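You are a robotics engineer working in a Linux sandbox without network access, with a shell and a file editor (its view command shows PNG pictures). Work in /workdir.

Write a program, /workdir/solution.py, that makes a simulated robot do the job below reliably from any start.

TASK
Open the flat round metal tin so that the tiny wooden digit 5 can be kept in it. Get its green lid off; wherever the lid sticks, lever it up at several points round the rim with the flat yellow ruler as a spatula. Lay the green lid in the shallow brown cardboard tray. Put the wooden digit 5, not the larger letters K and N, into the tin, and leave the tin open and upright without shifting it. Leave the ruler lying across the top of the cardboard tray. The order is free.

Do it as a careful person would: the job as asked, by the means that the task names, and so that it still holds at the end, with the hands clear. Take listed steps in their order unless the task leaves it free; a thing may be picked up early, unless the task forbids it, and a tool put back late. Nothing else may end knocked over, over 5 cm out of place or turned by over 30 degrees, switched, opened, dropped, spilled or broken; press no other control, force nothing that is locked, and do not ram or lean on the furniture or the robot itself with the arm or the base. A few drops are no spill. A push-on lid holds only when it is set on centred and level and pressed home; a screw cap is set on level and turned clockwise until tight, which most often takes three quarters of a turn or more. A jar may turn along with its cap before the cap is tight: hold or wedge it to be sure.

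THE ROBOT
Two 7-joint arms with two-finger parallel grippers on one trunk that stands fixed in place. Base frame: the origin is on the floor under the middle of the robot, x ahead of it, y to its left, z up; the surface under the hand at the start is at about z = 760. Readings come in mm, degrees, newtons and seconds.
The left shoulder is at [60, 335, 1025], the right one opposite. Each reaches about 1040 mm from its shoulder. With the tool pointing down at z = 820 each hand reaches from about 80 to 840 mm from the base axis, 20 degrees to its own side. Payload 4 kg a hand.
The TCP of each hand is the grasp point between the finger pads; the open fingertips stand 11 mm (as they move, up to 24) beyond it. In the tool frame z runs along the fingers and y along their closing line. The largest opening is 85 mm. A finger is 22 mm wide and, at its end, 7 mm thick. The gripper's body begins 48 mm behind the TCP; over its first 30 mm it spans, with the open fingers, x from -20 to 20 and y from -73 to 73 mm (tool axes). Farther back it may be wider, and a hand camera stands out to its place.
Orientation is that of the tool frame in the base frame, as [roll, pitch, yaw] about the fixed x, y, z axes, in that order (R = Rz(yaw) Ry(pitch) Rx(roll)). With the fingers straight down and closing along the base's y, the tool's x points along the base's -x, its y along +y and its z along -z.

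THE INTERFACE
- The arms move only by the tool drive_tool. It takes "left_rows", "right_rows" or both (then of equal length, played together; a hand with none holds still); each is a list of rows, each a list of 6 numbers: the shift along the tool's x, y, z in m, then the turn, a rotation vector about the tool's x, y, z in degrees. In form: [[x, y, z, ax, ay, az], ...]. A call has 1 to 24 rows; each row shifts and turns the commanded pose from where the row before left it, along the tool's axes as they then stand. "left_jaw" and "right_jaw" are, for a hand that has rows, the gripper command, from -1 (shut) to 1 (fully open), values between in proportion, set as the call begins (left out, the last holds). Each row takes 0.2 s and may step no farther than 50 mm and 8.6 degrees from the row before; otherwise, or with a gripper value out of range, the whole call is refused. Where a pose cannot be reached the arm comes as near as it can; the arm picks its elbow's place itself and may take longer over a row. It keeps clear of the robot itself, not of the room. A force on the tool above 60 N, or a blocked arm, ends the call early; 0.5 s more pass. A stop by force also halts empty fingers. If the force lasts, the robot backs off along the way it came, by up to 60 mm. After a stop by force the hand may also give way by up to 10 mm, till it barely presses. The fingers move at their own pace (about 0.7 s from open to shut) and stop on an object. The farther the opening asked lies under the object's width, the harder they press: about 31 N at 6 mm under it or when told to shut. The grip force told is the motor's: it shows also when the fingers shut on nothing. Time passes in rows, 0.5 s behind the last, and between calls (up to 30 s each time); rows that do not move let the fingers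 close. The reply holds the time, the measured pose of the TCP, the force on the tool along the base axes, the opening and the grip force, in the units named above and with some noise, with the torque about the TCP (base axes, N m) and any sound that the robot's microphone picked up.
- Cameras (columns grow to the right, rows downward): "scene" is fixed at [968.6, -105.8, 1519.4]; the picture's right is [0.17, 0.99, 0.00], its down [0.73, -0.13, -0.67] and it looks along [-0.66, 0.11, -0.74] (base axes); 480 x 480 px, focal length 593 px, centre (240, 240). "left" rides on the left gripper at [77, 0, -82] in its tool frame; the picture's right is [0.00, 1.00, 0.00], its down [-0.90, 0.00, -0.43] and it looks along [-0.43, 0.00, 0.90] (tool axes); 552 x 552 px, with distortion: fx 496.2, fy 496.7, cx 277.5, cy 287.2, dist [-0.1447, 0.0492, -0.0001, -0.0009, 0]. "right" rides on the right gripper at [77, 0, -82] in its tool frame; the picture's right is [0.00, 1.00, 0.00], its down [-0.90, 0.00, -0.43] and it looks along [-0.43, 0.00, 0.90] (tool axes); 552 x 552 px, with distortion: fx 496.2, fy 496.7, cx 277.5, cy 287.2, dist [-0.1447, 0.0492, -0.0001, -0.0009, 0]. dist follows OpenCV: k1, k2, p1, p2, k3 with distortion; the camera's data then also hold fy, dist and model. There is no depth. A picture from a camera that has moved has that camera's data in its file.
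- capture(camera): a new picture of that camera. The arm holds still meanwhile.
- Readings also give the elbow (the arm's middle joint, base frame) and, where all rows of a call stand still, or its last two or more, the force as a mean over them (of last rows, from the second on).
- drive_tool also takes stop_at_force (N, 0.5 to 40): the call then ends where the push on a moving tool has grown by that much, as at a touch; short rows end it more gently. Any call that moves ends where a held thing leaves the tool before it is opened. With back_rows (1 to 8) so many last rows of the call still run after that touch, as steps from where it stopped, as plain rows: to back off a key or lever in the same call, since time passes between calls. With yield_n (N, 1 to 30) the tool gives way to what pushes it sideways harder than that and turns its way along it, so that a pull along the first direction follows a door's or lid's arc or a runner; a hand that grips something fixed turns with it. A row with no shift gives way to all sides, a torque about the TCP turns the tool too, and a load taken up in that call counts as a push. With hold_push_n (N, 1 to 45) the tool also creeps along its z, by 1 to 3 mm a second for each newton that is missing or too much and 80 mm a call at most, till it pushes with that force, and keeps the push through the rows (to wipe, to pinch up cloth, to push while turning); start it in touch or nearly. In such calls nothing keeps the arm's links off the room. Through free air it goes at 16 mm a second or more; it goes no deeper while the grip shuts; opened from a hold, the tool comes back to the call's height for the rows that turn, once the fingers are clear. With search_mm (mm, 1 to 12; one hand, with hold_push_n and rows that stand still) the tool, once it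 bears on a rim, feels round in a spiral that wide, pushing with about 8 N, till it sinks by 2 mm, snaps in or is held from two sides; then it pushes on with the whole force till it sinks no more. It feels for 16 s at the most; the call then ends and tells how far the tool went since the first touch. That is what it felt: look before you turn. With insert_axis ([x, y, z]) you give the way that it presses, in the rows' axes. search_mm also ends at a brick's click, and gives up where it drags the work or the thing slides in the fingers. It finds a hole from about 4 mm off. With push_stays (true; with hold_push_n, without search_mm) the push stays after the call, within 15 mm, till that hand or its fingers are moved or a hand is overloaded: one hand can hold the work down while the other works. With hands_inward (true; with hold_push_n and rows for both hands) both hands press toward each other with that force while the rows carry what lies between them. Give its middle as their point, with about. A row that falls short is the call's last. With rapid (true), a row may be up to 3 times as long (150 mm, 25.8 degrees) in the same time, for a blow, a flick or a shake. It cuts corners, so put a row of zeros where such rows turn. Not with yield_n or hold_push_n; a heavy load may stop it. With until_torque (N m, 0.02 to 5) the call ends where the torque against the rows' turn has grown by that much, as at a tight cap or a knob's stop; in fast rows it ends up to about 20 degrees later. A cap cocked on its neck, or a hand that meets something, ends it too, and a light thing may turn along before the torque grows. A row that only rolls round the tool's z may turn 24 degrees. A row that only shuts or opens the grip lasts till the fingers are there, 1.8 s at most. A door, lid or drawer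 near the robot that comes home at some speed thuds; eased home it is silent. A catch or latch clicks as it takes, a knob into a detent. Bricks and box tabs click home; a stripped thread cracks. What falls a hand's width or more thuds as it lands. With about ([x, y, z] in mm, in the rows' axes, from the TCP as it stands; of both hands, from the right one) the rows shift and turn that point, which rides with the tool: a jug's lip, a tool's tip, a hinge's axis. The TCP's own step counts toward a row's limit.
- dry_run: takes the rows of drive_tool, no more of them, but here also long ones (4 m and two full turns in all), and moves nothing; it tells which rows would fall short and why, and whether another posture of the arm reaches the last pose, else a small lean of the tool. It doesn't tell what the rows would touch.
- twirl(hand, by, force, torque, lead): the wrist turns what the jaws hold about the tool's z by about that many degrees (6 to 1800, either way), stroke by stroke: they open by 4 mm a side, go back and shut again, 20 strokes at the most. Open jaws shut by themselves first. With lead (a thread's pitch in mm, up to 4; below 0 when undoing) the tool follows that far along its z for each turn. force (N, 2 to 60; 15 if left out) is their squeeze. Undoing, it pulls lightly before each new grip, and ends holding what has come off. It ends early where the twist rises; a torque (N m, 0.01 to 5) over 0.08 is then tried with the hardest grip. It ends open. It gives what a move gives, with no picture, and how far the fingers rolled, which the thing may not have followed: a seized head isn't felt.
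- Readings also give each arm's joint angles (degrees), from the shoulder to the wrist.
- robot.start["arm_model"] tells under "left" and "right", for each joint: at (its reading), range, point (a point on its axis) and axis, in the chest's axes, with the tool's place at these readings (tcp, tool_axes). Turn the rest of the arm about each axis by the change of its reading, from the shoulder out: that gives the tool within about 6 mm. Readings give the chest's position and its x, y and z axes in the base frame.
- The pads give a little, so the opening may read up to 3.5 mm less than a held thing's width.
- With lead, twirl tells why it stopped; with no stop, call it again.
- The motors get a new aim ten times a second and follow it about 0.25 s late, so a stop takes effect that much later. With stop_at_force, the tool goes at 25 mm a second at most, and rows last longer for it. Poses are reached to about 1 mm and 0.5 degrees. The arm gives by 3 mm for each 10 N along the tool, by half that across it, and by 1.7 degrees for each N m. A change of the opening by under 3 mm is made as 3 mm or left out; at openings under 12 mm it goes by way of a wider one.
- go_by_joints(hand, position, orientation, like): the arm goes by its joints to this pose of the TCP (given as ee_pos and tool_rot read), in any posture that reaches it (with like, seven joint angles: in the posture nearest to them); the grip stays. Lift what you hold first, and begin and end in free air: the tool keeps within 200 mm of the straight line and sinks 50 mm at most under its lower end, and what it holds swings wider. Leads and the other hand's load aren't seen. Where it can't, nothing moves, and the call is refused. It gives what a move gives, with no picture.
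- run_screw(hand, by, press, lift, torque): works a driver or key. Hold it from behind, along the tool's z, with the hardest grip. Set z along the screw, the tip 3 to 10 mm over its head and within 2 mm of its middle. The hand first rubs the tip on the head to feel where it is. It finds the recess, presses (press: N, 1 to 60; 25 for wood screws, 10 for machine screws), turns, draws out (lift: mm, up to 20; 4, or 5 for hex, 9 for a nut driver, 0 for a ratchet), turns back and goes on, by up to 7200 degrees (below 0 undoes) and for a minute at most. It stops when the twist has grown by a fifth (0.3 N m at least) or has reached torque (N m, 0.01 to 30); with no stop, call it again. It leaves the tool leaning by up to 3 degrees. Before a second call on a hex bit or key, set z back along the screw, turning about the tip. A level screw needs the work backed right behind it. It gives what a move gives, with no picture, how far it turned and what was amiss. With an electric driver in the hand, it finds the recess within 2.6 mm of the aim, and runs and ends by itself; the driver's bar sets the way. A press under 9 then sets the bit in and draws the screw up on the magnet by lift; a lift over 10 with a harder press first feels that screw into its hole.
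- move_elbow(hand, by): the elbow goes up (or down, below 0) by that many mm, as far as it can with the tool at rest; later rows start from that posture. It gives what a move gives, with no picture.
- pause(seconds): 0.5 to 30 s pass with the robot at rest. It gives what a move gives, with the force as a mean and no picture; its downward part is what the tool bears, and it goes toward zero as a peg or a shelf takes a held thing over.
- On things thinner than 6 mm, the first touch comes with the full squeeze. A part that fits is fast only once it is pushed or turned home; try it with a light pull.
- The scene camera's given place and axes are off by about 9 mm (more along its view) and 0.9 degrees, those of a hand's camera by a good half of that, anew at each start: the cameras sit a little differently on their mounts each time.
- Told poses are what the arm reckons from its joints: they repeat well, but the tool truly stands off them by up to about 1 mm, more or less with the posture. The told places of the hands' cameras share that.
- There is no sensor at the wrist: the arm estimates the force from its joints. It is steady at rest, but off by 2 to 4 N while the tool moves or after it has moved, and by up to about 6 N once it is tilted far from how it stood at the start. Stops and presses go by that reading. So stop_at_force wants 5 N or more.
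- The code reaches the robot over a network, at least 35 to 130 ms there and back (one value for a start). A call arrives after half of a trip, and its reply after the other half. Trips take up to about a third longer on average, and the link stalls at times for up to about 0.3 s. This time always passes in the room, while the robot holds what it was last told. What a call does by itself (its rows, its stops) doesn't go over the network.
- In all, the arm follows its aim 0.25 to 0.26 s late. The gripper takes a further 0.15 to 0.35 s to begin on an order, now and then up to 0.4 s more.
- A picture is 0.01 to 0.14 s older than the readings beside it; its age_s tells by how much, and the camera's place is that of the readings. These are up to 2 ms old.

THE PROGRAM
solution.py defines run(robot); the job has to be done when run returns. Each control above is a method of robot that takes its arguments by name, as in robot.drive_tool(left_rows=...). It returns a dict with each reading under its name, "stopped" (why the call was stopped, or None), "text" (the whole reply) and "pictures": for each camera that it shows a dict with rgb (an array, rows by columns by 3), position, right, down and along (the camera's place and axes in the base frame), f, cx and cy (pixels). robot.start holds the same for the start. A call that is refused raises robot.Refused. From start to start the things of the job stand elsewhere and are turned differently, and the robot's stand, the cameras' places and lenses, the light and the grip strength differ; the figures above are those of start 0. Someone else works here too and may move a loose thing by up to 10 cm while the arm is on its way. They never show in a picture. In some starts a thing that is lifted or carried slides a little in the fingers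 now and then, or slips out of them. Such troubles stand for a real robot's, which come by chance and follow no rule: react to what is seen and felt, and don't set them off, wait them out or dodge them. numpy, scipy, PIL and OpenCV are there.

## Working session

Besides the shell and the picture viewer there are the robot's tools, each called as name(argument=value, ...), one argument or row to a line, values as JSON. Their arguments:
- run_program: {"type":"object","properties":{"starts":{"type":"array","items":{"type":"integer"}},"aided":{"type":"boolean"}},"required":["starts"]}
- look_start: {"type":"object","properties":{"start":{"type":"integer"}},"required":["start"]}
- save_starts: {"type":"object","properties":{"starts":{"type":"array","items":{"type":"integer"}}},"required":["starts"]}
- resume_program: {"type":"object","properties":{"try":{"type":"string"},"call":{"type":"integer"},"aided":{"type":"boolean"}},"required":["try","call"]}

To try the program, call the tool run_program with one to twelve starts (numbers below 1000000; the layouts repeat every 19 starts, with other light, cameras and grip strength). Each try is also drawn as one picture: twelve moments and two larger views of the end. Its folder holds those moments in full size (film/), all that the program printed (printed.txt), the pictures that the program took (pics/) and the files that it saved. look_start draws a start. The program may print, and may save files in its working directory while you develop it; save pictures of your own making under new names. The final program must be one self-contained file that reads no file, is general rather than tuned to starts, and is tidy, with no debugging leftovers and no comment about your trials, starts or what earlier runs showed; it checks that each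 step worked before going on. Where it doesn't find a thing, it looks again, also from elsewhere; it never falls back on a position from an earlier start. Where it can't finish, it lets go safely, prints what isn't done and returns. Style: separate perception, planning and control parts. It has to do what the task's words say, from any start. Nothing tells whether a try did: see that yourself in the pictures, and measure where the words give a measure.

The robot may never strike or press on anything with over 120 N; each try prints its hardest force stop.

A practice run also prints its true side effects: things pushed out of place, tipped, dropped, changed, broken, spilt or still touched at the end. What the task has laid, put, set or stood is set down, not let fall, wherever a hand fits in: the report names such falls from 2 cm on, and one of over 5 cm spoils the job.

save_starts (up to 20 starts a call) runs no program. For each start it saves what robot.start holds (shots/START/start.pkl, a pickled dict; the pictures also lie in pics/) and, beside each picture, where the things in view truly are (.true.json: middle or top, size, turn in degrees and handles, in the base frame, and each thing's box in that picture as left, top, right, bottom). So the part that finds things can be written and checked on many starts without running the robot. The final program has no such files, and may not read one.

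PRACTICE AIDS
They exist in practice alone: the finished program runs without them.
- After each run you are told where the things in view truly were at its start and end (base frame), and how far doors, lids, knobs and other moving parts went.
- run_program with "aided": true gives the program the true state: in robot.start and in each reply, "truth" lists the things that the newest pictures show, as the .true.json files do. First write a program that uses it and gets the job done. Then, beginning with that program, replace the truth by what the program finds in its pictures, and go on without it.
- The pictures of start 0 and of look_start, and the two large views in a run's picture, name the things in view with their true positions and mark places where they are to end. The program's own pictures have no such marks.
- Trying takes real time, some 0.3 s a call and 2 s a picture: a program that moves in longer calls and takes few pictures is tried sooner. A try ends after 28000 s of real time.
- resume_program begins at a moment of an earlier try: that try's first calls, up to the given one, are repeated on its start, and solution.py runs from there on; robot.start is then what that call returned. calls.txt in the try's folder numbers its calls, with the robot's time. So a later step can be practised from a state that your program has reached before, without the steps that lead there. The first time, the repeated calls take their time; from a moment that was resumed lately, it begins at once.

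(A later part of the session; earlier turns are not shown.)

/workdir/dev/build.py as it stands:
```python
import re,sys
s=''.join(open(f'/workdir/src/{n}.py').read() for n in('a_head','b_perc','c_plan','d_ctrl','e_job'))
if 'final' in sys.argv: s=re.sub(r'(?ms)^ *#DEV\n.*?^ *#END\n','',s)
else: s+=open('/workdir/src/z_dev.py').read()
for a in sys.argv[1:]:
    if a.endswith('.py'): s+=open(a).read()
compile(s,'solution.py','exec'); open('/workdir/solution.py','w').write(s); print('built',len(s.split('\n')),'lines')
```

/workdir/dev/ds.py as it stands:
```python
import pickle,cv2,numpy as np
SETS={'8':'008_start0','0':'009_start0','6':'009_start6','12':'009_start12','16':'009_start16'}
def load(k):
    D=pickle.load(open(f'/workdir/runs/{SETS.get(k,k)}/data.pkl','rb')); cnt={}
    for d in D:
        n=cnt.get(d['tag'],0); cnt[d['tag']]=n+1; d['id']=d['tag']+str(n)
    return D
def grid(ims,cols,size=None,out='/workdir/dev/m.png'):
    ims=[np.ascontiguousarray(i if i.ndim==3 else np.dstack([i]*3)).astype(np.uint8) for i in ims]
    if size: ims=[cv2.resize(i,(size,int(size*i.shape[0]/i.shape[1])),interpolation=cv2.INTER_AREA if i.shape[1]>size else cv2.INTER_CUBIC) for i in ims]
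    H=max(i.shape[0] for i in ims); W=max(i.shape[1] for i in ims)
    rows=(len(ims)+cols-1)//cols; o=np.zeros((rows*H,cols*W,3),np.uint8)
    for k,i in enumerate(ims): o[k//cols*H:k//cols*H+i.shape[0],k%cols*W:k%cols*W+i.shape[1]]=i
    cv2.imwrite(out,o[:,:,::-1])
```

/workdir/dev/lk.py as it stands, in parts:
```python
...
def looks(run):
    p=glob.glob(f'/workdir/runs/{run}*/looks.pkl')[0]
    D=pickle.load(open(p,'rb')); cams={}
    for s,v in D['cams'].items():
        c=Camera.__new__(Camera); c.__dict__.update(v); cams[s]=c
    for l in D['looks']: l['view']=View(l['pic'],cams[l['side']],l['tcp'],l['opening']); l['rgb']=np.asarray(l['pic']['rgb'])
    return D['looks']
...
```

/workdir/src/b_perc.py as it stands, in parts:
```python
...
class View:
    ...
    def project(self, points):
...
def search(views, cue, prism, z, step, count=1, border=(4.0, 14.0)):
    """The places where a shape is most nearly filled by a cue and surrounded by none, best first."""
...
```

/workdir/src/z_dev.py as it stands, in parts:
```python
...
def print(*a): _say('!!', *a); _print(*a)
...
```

run_program(
  starts=[116,126,136,118,128,138],
  aided=true,
)

```text
start 116: the program ran to its end; ended at 382 s after 221 calls; force stops 0; side effects: none; picture: runs/021_start116/film.png
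truly, at the start (base frame, mm): tin lid middle [470.0, 50.0, 775.0], turned 90.0 degrees; carton lid top [423.0, -192.0, 764.0], turned -56.0 degrees; wooden digit five middle [514.0, 208.0, 761.0], turned 119.0 degrees; needle tin middle [470.0, 50.0, 768.0], turned 90.0 degrees; ruler middle [355.0, 211.0, 761.0], turned -70.0 degrees; box lid middle [423.0, -192.0, 772.0], turned -56.0 degrees; plain panel middle [598.0, -147.0, 761.0], turned 85.0 degrees; wooden letter n middle [580.0, -245.0, 761.0], turned 65.0 degrees; wooden letter k middle [600.0, -280.0, 761.0], turned 110.0 degrees; engraved panel middle [608.0, -23.0, 761.0], turned 96.0 degrees; napkin holder middle [615.0, 375.0, 797.0], turned 93.0 degrees; slotted base middle [570.0, 140.0, 763.0], turned 94.0 degrees; scorched panel middle [799.0, -116.0, 761.0], turned 102.0 degrees; napkin holder middle [692.0, 373.0, 797.0], turned 89.0 degrees; sanding block middle [800.0, -270.0, 775.0], turned 170.0 degrees; napkin holder middle [628.0, 500.0, 797.0], turned 86.0 degrees
truly, at the end (base frame, mm): tin lid middle [409.0, -171.0, 769.0], turned 95.0 degrees; carton lid top [423.0, -192.0, 764.0], turned -56.0 degrees; wooden digit five middle [471.0, 49.0, 765.0], turned 124.0 degrees; needle tin middle [471.0, 49.0, 768.0], turned 91.0 degrees; ruler middle [422.0, -192.0, 786.0], turned 35.0 degrees; box lid middle [423.0, -192.0, 772.0], turned -56.0 degrees; napkin holder middle [615.0, 375.0, 797.0], turned 93.0 degrees; napkin holder middle [692.0, 373.0, 797.0], turned 89.0 degrees; wooden letter k middle [600.0, -280.0, 761.0], turned 110.0 degrees; wooden letter n middle [580.0, -245.0, 761.0], turned 65.0 degrees; slotted base middle [570.0, 140.0, 763.0], turned 94.0 degrees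; plain panel middle [598.0, -147.0, 761.0], turned 85.0 degrees
Trouble: the fingers did not shut on the thing
Trouble: the load has left the fingers
The job is done.
t 382 calls 221 pics 55

start 126: the program ran to its end; ended at 523 s after 309 calls; force stops 0; side effects: none; picture: runs/021_start126/film.png
truly, at the start (base frame, mm): tin lid middle [570.0, 100.0, 775.0], turned 90.0 degrees; carton lid top [496.0, -109.0, 764.0], turned 102.0 degrees; wooden digit five middle [613.0, 43.0, 761.0], turned -119.0 degrees; needle tin middle [570.0, 100.0, 768.0], turned 90.0 degrees; ruler middle [412.0, 196.0, 761.0], turned -79.0 degrees; box lid middle [496.0, -109.0, 772.0], turned 102.0 degrees; wooden letter n middle [680.0, -195.0, 761.0], turned 65.0 degrees; slotted base middle [670.0, 190.0, 763.0], turned 94.0 degrees; wooden letter k middle [700.0, -230.0, 761.0], turned 110.0 degrees; plain panel middle [698.0, -97.0, 761.0], turned 85.0 degrees; napkin holder middle [715.0, 425.0, 797.0], turned 93.0 degrees; engraved panel middle [708.0, 27.0, 761.0], turned 96.0 degrees; napkin holder middle [792.0, 423.0, 797.0], turned 89.0 degrees; napkin holder middle [728.0, 550.0, 797.0], turned 86.0 degrees
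truly, at the end (base frame, mm): tin lid middle [490.0, -85.0, 769.0], turned 93.0 degrees; carton lid top [496.0, -109.0, 764.0], turned 101.0 degrees; wooden digit five middle [567.0, 100.0, 765.0], turned -108.0 degrees; needle tin middle [571.0, 99.0, 768.0], turned 90.0 degrees; ruler middle [495.0, -111.0, 786.0], turned -168.0 degrees; box lid middle [496.0, -109.0, 772.0], turned 101.0 degrees; wooden letter k middle [700.0, -230.0, 761.0], turned 110.0 degrees; slotted base middle [670.0, 190.0, 763.0], turned 94.0 degrees; wooden letter n middle [680.0, -195.0, 761.0], turned 65.0 degrees
Trouble: the load has left the fingers
Trouble: the digit is not where it was
Trouble: the load has left the fingers
Trouble: the fingertips did not come down beside the digit
Trouble: the fingertips did not come down beside the digit
Trouble: the digit is not where it was
Trouble: the digit is not where it was
Trouble: the load has left the fingers
The job is done.
t 523 calls 309 pics 85

start 136: the program ran to its end; ended at 363 s after 221 calls; force stops 0; side effects: none; picture: runs/021_start136/film.png
truly, at the start (base frame, mm): tin lid middle [520.0, 50.0, 775.0], turned 90.0 degrees; carton lid top [456.0, -112.0, 764.0], turned -28.0 degrees; wooden digit five middle [394.0, 209.0, 761.0], turned 99.0 degrees; needle tin middle [520.0, 50.0, 768.0], turned 90.0 degrees; ruler middle [427.0, 145.0, 761.0], turned 174.0 degrees; box lid middle [456.0, -112.0, 772.0], turned -28.0 degrees; slotted base middle [620.0, 140.0, 763.0], turned 94.0 degrees; napkin holder middle [665.0, 375.0, 797.0], turned 93.0 degrees; plain panel middle [648.0, -147.0, 761.0], turned 85.0 degrees; napkin holder middle [742.0, 373.0, 797.0], turned 89.0 degrees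; wooden letter n middle [630.0, -245.0, 761.0], turned 65.0 degrees; engraved panel middle [658.0, -23.0, 761.0], turned 96.0 degrees; wooden letter k middle [650.0, -280.0, 761.0], turned 110.0 degrees; napkin holder middle [678.0, 500.0, 797.0], turned 86.0 degrees; varnish bottle middle [857.0, 270.0, 820.0], turned 152.0 degrees
truly, at the end (base frame, mm): tin lid middle [434.0, -100.0, 769.0], turned 93.0 degrees; carton lid top [456.0, -112.0, 764.0], turned -28.0 degrees; wooden digit five middle [518.0, 51.0, 765.0], turned 102.0 degrees; needle tin middle [519.0, 50.0, 768.0], turned 90.0 degrees; ruler middle [465.0, -138.0, 786.0], turned -118.0 degrees; box lid middle [456.0, -112.0, 772.0], turned -28.0 degrees; napkin holder middle [665.0, 375.0, 797.0], turned 93.0 degrees; wooden letter k middle [650.0, -280.0, 761.0], turned 110.0 degrees; wooden letter n middle [630.0, -245.0, 761.0], turned 65.0 degrees; slotted base middle [620.0, 140.0, 763.0], turned 94.0 degrees; plain panel middle [648.0, -147.0, 761.0], turned 85.0 degrees
Trouble: the load has left the fingers
Trouble: the digit is not where it was
The job is done.
t 363 calls 221 pics 58

start 118: the program ran to its end; ended at 347 s after 203 calls; force stops 0; side effects: none; picture: runs/021_start118/film.png
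truly, at the start (base frame, mm): tin lid middle [520.0, 0.0, 775.0], turned 90.0 degrees; carton lid top [454.0, -265.0, 764.0], turned 90.0 degrees; wooden digit five middle [506.0, 211.0, 761.0], turned 12.0 degrees; needle tin middle [520.0, 0.0, 768.0], turned 90.0 degrees; ruler middle [338.0, 62.0, 761.0], turned -84.0 degrees; box lid middle [454.0, -265.0, 772.0], turned 90.0 degrees; slotted base middle [620.0, 90.0, 763.0], turned 94.0 degrees; napkin holder middle [665.0, 325.0, 797.0], turned 93.0 degrees; wooden letter n middle [630.0, -295.0, 761.0], turned 65.0 degrees; plain panel middle [648.0, -197.0, 761.0], turned 85.0 degrees; wooden letter k middle [650.0, -330.0, 761.0], turned 110.0 degrees; napkin holder middle [742.0, 323.0, 797.0], turned 89.0 degrees; engraved panel middle [658.0, -73.0, 761.0], turned 96.0 degrees; napkin holder middle [678.0, 450.0, 797.0], turned 86.0 degrees; varnish bottle middle [857.0, 220.0, 820.0], turned 152.0 degrees; napkin holder middle [785.0, 430.0, 798.0], turned 84.0 degrees
truly, at the end (base frame, mm): tin lid middle [454.0, -240.0, 769.0], turned 91.0 degrees; carton lid top [454.0, -265.0, 764.0], turned 90.0 degrees; wooden digit five middle [518.0, -1.0, 765.0], turned 1.0 degrees; needle tin middle [517.0, 0.0, 768.0], turned 89.0 degrees; ruler middle [454.0, -264.0, 786.0], turned -179.0 degrees; box lid middle [454.0, -265.0, 772.0], turned 90.0 degrees; wooden letter k middle [650.0, -330.0, 761.0], turned 110.0 degrees; wooden letter n middle [630.0, -295.0, 761.0], turned 65.0 degrees; plain panel middle [648.0, -197.0, 761.0], turned 85.0 degrees
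Trouble: the load has left the fingers
The job is done.
t 347 calls 203 pics 51

start 128: the program ran to its end; ended at 594 s after 301 calls; force stops 0; side effects: none; picture: runs/021_start128/film.png
truly, at the start (base frame, mm): tin lid middle [520.0, 0.0, 775.0], turned 90.0 degrees; carton lid top [464.0, -263.0, 764.0], turned 53.0 degrees; wooden digit five middle [430.0, 128.0, 761.0], turned -164.0 degrees; needle tin middle [520.0, 0.0, 768.0], turned 90.0 degrees; ruler middle [352.0, 183.0, 761.0], turned -109.0 degrees; box lid middle [464.0, -263.0, 772.0], turned 53.0 degrees; slotted base middle [620.0, 90.0, 763.0], turned 94.0 degrees; plain panel middle [648.0, -197.0, 761.0], turned 85.0 degrees; wooden letter n middle [630.0, -295.0, 761.0], turned 65.0 degrees; napkin holder middle [665.0, 325.0, 797.0], turned 93.0 degrees; engraved panel middle [658.0, -73.0, 761.0], turned 96.0 degrees; wooden letter k middle [650.0, -330.0, 761.0], turned 110.0 degrees
truly, at the end (base frame, mm): tin lid middle [479.0, -243.0, 769.0], turned 92.0 degrees; carton lid top [464.0, -263.0, 764.0], turned 53.0 degrees; wooden digit five middle [540.0, -54.0, 767.0], turned 169.0 degrees; needle tin middle [520.0, 0.0, 768.0], turned 90.0 degrees; ruler middle [465.0, -264.0, 786.0], turned 143.0 degrees; box lid middle [464.0, -263.0, 772.0], turned 53.0 degrees; napkin holder middle [665.0, 325.0, 797.0], turned 93.0 degrees; wooden letter k middle [650.0, -330.0, 761.0], turned 110.0 degrees; wooden letter n middle [630.0, -295.0, 761.0], turned 65.0 degrees; plain panel middle [648.0, -197.0, 761.0], turned 85.0 degrees
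Trouble: the load has left the fingers
Trouble: the digit is nowhere to be seen
Trouble: the digit is nowhere to be seen
Trouble: the digit is nowhere to be seen
Not done: putting the digit 5 into the tin.
t 594 calls 301 pics 105

start 138: the program ran to its end; ended at 479 s after 273 calls; force stops 0; side effects: none; picture: runs/021_start138/film.png
truly, at the start (base frame, mm): tin lid middle [520.0, 50.0, 775.0], turned 90.0 degrees; carton lid top [439.0, -220.0, 764.0], turned -26.0 degrees; wooden digit five middle [582.0, -63.0, 761.0], turned -51.0 degrees; needle tin middle [520.0, 50.0, 768.0], turned 90.0 degrees; ruler middle [333.0, 75.0, 761.0], turned 82.0 degrees; box lid middle [439.0, -220.0, 772.0], turned -26.0 degrees; slotted base middle [620.0, 140.0, 763.0], turned 94.0 degrees; wooden letter n middle [630.0, -245.0, 761.0], turned 65.0 degrees; wooden letter k middle [650.0, -280.0, 761.0], turned 110.0 degrees; plain panel middle [648.0, -147.0, 761.0], turned 85.0 degrees; napkin holder middle [665.0, 375.0, 797.0], turned 93.0 degrees; engraved panel middle [658.0, -23.0, 761.0], turned 96.0 degrees; napkin holder middle [742.0, 373.0, 797.0], turned 89.0 degrees; varnish bottle middle [857.0, 270.0, 820.0], turned 152.0 degrees; sanding block middle [850.0, -270.0, 775.0], turned 170.0 degrees
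truly, at the end (base frame, mm): tin lid middle [417.0, -210.0, 769.0], turned 96.0 degrees; carton lid top [439.0, -220.0, 764.0], turned -26.0 degrees; wooden digit five middle [519.0, 50.0, 765.0], turned 14.0 degrees; needle tin middle [520.0, 50.0, 768.0], turned 90.0 degrees; ruler middle [439.0, -220.0, 786.0], turned -116.0 degrees; box lid middle [439.0, -220.0, 772.0], turned -26.0 degrees; wooden letter k middle [650.0, -280.0, 761.0], turned 110.0 degrees; wooden letter n middle [630.0, -245.0, 761.0], turned 65.0 degrees; slotted base middle [620.0, 140.0, 763.0], turned 94.0 degrees; plain panel middle [648.0, -147.0, 761.0], turned 85.0 degrees
Trouble: the ruler has slid in the fingers
Trouble in letting go: the load has left the fingers
Trouble: the load has left the fingers
Trouble: the load has left the fingers
Trouble: the load has left the fingers
Trouble: the load has left the fingers
Trouble: the digit is not where it was
Trouble: the load has left the fingers
The job is done.
t 479 calls 273 pics 67
```

```bash
cd /workdir; grep -vE '^ *[0-9]+ t=' runs/021_start128/log.txt | sed -n '/FAULT/,$p' | cut -c1-220 | head -40; cat dev/lk.py; ls runs/021_start128; ls runs/021_start128/pics | head -5
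```

```text
FAULT: drop digit [512.2 -36.9 819.6 106.    0.2]
!! Trouble: the load has left the fingers
164 look #40
    find_open_tin P(520.4,-0.6,yaw 0.0,z 760.0)   needle tin=[520.0, 0.0],90.0,t0,z[760.0, 775.0]
    digit_in_tin False  0.27 wooden digit five=[540.0, -54.0],169.0,t90,z[760.0, 774.0]
166 look #41
    find_open_tin P(520.4,-0.3,yaw 0.0,z 760.0)   needle tin=[520.0, 0.0],90.0,t0,z[760.0, 775.0]
    digit_in_tin False  0.27 wooden digit five=[540.0, -54.0],169.0,t90,z[760.0, 774.0]
168 look #42
    find_open_tin P(520.1,-0.8,yaw 0.0,z 760.0)   needle tin=[520.0, 0.0],90.0,t0,z[760.0, 775.0]
    digit_in_tin False  0.56 wooden digit five=[540.0, -54.0],169.0,t90,z[760.0, 774.0]
170 look #43
    find_loose_digit None   wooden digit five=[540.0, -54.0],169.0,t90,z[760.0, 774.0]
172 look #44
    find_digit None  [(0.7, [274.0, -68.0]), (0.69, [274.0, -180.0]), (0.68, [276.0, 80.0]), (0.66, [312.0, -196.0]), (0.66, [274.0, -96.0]), (0.59, [274.0, -117.0])] wooden digit five=[540.0, -54.0],169.0,t90,z[760.0, 7
    find_digit None  [(0.57, [640.0, 48.0]), (0.56, [606.0, 45.0]), (0.56, [601.0, 134.0]), (0.56, [508.0, 24.0]), (0.56, [435.0, -194.0]), (0.53, [484.0, -133.0])] wooden digit five=[540.0, -54.0],169.0,t90,z[760.0, 774
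    find_loose_digit None [1.4s]  wooden digit five=[540.0, -54.0],169.0,t90,z[760.0, 774.0]
174 look #45
    find_digit None  [(0.73, [620.0, -300.0]), (0.68, [540.0, -53.0]), (0.64, [616.0, -239.0]), (0.63, [680.0, -176.0]), (0.58, [669.0, -157.0]), (0.57, [640.0, 46.0])] wooden digit five=[540.0, -54.0],169.0,t90,z[760.0,
    find_digit None  [(0.7, [274.0, -68.0]), (0.69, [274.0, -180.0]), (0.68, [276.0, 80.0]), (0.66, [312.0, -196.0]), (0.66, [274.0, -96.0]), (0.59, [274.0, -117.0])] wooden digit five=[540.0, -54.0],169.0,t90,z[760.0, 7
    find_loose_digit None [1.4s]  wooden digit five=[540.0, -54.0],169.0,t90,z[760.0, 774.0]
177 look #46
    find_digit None  [(0.66, [427.0, -218.0]), (0.63, [685.0, -101.0]), (0.55, [607.0, 45.0]), (0.54, [642.0, 48.0]), (0.54, [636.0, 136.0]), (0.54, [483.0, -136.0])] wooden digit five=[540.0, -54.0],169.0,t90,z[760.0, 7
    find_digit None  [(0.73, [620.0, -300.0]), (0.68, [540.0, -53.0]), (0.64, [616.0, -239.0]), (0.63, [680.0, -176.0]), (0.58, [669.0, -157.0]), (0.57, [640.0, 46.0])] wooden digit five=[540.0, -54.0],169.0,t90,z[760.0,
    find_loose_digit None [1.6s]  wooden digit five=[540.0, -54.0],169.0,t90,z[760.0, 774.0]
179 look #47
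    find_digit None  [(0.66, [110.0, 466.0]), (0.61, [250.0, 372.0]), (0.6, [176.0, 463.0]), (0.58, [204.0, 460.0]), (0.56, [139.0, 462.0]), (0.55, [267.0, 527.0])] wooden digit five=[540.0, -54.0],169.0,t90,z[760.0, 774
    find_digit None  [(0.66, [427.0, -218.0]), (0.63, [685.0, -101.0]), (0.55, [607.0, 45.0]), (0.54, [642.0, 48.0]), (0.54, [636.0, 136.0]), (0.54, [483.0, -136.0])] wooden digit five=[540.0, -54.0],169.0,t90,z[760.0, 7
    find_loose_digit None [1.3s]  wooden digit five=[540.0, -54.0],169.0,t90,z[760.0, 774.0]
181 look #48
    find_digit None  [(0.66, [272.0, 102.0]), (0.63, [225.0, 368.0]), (0.61, [279.0, 259.0]), (0.59, [267.0, 220.0]), (0.59, [218.0, 315.0]), (0.58, [279.0, 346.0])] wooden digit five=[540.0, -54.0],169.0,t90,z[760.0, 77
    find_digit None  [(0.66, [110.0, 466.0]), (0.61, [250.0, 372.0]), (0.6, [176.0, 463.0]), (0.58, [204.0, 460.0]), (0.56, [139.0, 462.0]), (0.55, [267.0, 527.0])] wooden digit five=[540.0, -54.0],169.0,t90,z[760.0, 774
    find_loose_digit None [1.2s]  wooden digit five=[540.0, -54.0],169.0,t90,z[760.0, 774.0]
183 look #49
    find_digit None  [(0.72, [271.0, 317.0]), (0.69, [247.0, 312.0]), (0.64, [252.0, 261.0]), (0.64, [221.0, 413.0]), (0.62, [264.0, 274.0]), (0.6, [246.0, 220.0])] wooden digit five=[540.0, -54.0],169.0,t90,z[760.0, 774
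    find_digit None  [(0.66, [272.0, 102.0]), (0.63, [225.0, 368.0]), (0.61, [279.0, 259.0]), (0.59, [267.0, 220.0]), (0.59, [218.0, 315.0]), (0.58, [279.0, 346.0])] wooden digit five=[540.0, -54.0],169.0,t90,z[760.0, 77
    find_loose_digit None [1.1s]  wooden digit five=[540.0, -54.0],169.0,t90,z[760.0, 774.0]
185 look #50
    find_digit None  [(0.61, [271.0, 100.0]), (0.54, [241.0, 70.0]), (0.51, [252.0, 191.0]), (0.48, [264.0, -62.0])] wooden digit five=[540.0, -54.0],169.0,t90,z[760.0, 774.0]
    find_digit None  [(0.72, [271.0, 317.0]), (0.69, [247.0, 312.0]), (0.64, [252.0, 261.0]), (0.64, [221.0, 413.0]), (0.62, [264.0, 274.0]), (0.6, [246.0, 220.0])] wooden digit five=[540.0, -54.0],169.0,t90,z[760.0, 774
import sys,pickle; sys.path.insert(0,'/workdir/dev')
from ds import *
exec(''.join(open(f'/workdir/src/{n}.py').read() for n in('a_head','b_perc','c_plan')))
np.set_printoptions(precision=2,suppress=True,linewidth=170)
import glob
def looks(run):
    p=glob.glob(f'/workdir/runs/{run}*/looks.pkl')[0]
    D=pickle.load(open(p,'rb')); cams={}
    for s,v in D['cams'].items():
        c=Camera.__new__(Camera); c.__dict__.update(v); cams[s]=c
    for l in D['looks']: l['view']=View(l['pic'],cams[l['side']],l['tcp'],l['opening']); l['rgb']=np.asarray(l['pic']['rgb'])
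    return D['looks']
def tp(l,name,z=None):
    t=l['truth'][name]; return Place(np.array(t['centre'][:2],float),t.get('yaw') or 0.0,t['foot_top_z'][0] if z is None else z)
calls.txt
film
film.png
log.txt
looks.pkl
pics
printed.txt
solution.py
000_left.json
000_left.png
000_right.json
000_right.png
000_scene.json
```

```bash
cd /workdir; cat > /tmp/v.py <<'E'
exec(open('/workdir/dev/lk.py').read())
L=looks('021_start128')
tiles=[]
for i in (40,41,42,43,44,45,46):
    l=L[i]; u,v=l['view'].project(np.array([540.,-54,767])).astype(int); im=np.pad(l['rgb'],((60,60),(60,60),(0,0)))
    if 0<=u<552 and 0<=v<552: tiles.append(cv2.resize(im[v:v+120,u:u+120],(360,360),interpolation=cv2.INTER_CUBIC))
while len(tiles)%4: tiles.append(np.zeros_like(tiles[0]))
cv2.imwrite('/workdir/dev/m.png',np.vstack([np.hstack(tiles[i:i+4]) for i in range(0,len(tiles),4)])[...,::-1])
print(L[44]['truth']['wooden digit five'])
E
python3 /tmp/v.py
```

```text
{'name': 'wooden digit five', 'centre': [540.0, -54.0, 767.0], 'size': [14.0, 18.0, 3.0], 'yaw': 169.0, 'tilt': 90, 'foot_top_z': [760.0, 774.0]}
```

View /workdir/dev/m.png

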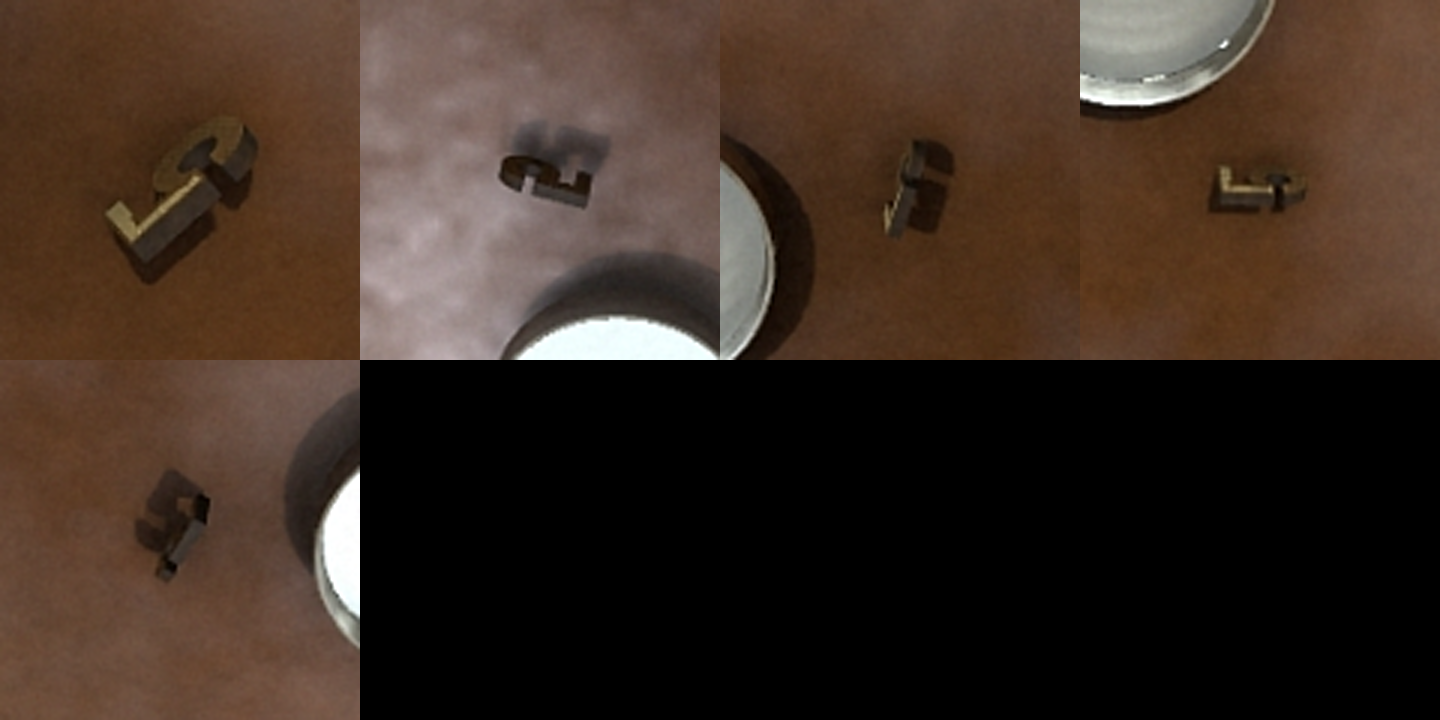

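```bash
cd /workdir; python3 dev/build.py final; cp -r src src_v4; cp solution.py dev/final_v2.py; md5sum solution.py
python3 - <<'E'
import ast,re,collections
s=open('/workdir/solution.py').read(); t=ast.parse(s)
print('long',[i+1 for i,l in enumerate(s.split('\n')) if len(l)>120], 'trailing',[i+1 for i,l in enumerate(s.split('\n')) if l!=l.rstrip()])
words=collections.Counter(re.findall(r'[A-Za-z_]\w*',s))
defs=set()
for n in ast.walk(t):
    if isinstance(n,(ast.FunctionDef,ast.ClassDef)): defs.add(n.name)
    if isinstance(n,ast.Name) and isinstance(n.ctx,ast.Store): defs.add(n.id)
    if isinstance(n,ast.Attribute) and isinstance(n.ctx,ast.Store): defs.add(n.attr)
    if isinstance(n,ast.alias): defs.add(n.asname or n.name)
print('once',[d for d in defs if words[d]==1])
for f in ast.walk(t):
    if isinstance(f,ast.FunctionDef):
        st={n.id for n in ast.walk(f) if isinstance(n,ast.Name) and isinstance(n.ctx,ast.Store)}|{a.arg for a in f.args.args}
        ld={n.id for n in ast.walk(f) if isinstance(n,ast.Name) and isinstance(n.ctx,ast.Load)}
        if st-ld-{'_','self'}: print(f.name,st-ld-{'_','self'})
print([l for l in s.split('\n') if re.search(r'DEV|END\b|open\(|truth|trial|debug|pickle|traceback',l)])
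print([l.strip() for l in s.split('\n') if '#' in l and '====' not in l])
E
sed -n 355,392p src/b_perc.py >/dev/null; sed -n '/^def learn_table_tint/,/^def find_edges/p' solution.py
```

```text
built 1525 lines
d0a93d64f6afbe4976c3ea9031b774d8  solution.py
long [] trailing []
once []
[]
['# The things, the robot and plain geometry', 'LID_SEAT_Z = TABLE_Z + 11.0          # lower edge of the lid while it sits on the tin', "DIGIT_WIDTHS = ((90, DIGIT_WIDTH), (75, 16.5), (105, 16.5), (60, 18.5), (120, 18.5), (0, 18.0))     # by the hand's yaw", 'LID = Prism(7.5, bottom=1.5, radius=32.0)     # its green part, above the bare bead of its edge', '# Perception', 'WORK_MIDDLE, WORK_HALF = np.array([440.0, 20.0]), (340.0, 560.0)     # the part of the table in reach', 'self.correction = np.zeros(6)    # shift and turn of the true camera, in its told axes', '# The cues below run from 0 off a thing to 1 on it.', 'agreeing: np.ndarray     # for each point of the outline: its edge was seen where it should be', 'witnesses: int           # the number of views that bear out a fair part of the outline', '# Planning', '# A pose of a hand is the array [x, y, z, yaw, tilt]; the yaw counts whole turns of the wrist.', '# Costs are about 0 for what is easy and IMPOSSIBLE or more for what cannot be done.', "TRAVEL_Z = TABLE_Z + 125.0           # the TCP's height for moves with an empty hand", 'CARRY_LIFT = TRAY_HEIGHT + 10.0      # how far above the table the fingertips carry a thing', "LEVER_OVERHANG = 45.0                # from the ruler's working end to the fingers", 'GRIP_SLACK = {"lid": 14.0, "ruler": 7.0, "digit": 7.0}     # how much wider than a thing the fingers come down', 'mishaps: list = field(default_factory=list)      # the poses of the hand at which a step has failed', 'spot: np.ndarray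         # midway between the fingers', "turn: float              # the hand's yaw", "depth: float = 0.0       # how far the fingertips reach below the thing's underside", '# Control', '# A pace is the most that one row may shift and turn.', 'self.astray = False          # the arm has fallen short of a pose', 'if self.squeeze < 12:        # the grip may still be building up', '# The job', 'PATIENCE = 20        # the number of setbacks that one step may have; being stuck counts as seven', 'self.hand = self.hands["left"]       # the one at work; the other keeps out of the way', 'self.grip = None                     # the grip on the thing that was last taken, until it is left', 'self.levered = []                    # the directions at which the lid has been levered up', '# ---- running the steps', 'self.scene.unsure.add("ruler")       # it may have been disturbed since', '# ---- looking', '# ---- taking things and putting them down', '# ---- the lid', "# ---- the ruler's last place", '# ---- the digit', 'hand.move(raised(hand.pose, 1.5), pace=FINE_PACE)      # so that the fingers do not drag the tin']
def learn_table_tint(views):
    """The table's hue: the most common one in a camera's first wide views."""
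    tints = []
    for view in views:
        rgb = view.colours().rgb
        red, green, blue = rgb[(view.clear > 0) & (rgb[..., 0] < 250)].T
        coloured = red - blue > 25
        tints.append((green - blue)[coloured] / (red - blue)[coloured])
    tints = np.concatenate(tints)
    return float(np.median(tints[tints < 0.5]))


def grid_of(half, step):
    xs, ys = (np.arange(-int(extent / step), int(extent / step) + 1) * step for extent in half)
    return np.stack(np.meshgrid(xs, ys, indexing="ij"), -1)


def evidence(views, cue, points):
    """How the views vote on a cue at some points: from -1 (off) to 1 (on), 0 where none can tell."""
    votes, voters = 0.0, 0
    for view in views:
        values, seen = view.sample(cue, points)
        votes, voters = votes + (2 * values - 1) * seen, voters + seen
    return (votes / np.maximum(voters, 1)).astype(np.float32)


def search(views, cue, prism, z, step, count=1, border=(4.0, 14.0)):
    """The places where a shape is most nearly filled by a cue and surrounded by none, best first."""
    grid = WORK_MIDDLE + grid_of(WORK_HALF, step)
    votes = evidence(views, cue, lifted(grid, z + prism.top))
    window = grid_of([np.linalg.norm(prism.points, axis=1).max() + border[1]] * 2, step)
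    best, yaws, places = np.zeros_like(votes), np.zeros_like(votes), []
    for yaw in [0] if prism.radius else range(0, 180, 3):
        gap = prism.gap(Place(np.zeros(2), yaw), window)
        inside, around = gap < 0, (gap > border[0]) & (gap < border[1])
        kernel = (inside / inside.sum() - around / around.sum()) / 2
        scores = cv2.filter2D(votes, -1, kernel, borderType=cv2.BORDER_CONSTANT)
        yaws[scores > best] = yaw
        best = np.maximum(best, scores)
    while len(places) < count and best.max() > 0.4:
        peak = np.unravel_index(best.argmax(), best.shape)
        places.append(Place(grid[peak], float(yaws[peak]), z))
        best[np.linalg.norm(grid - grid[peak], axis=-1) < 20] = 0
    return places


def find_edges(view, cue, points, normals, reach):
```

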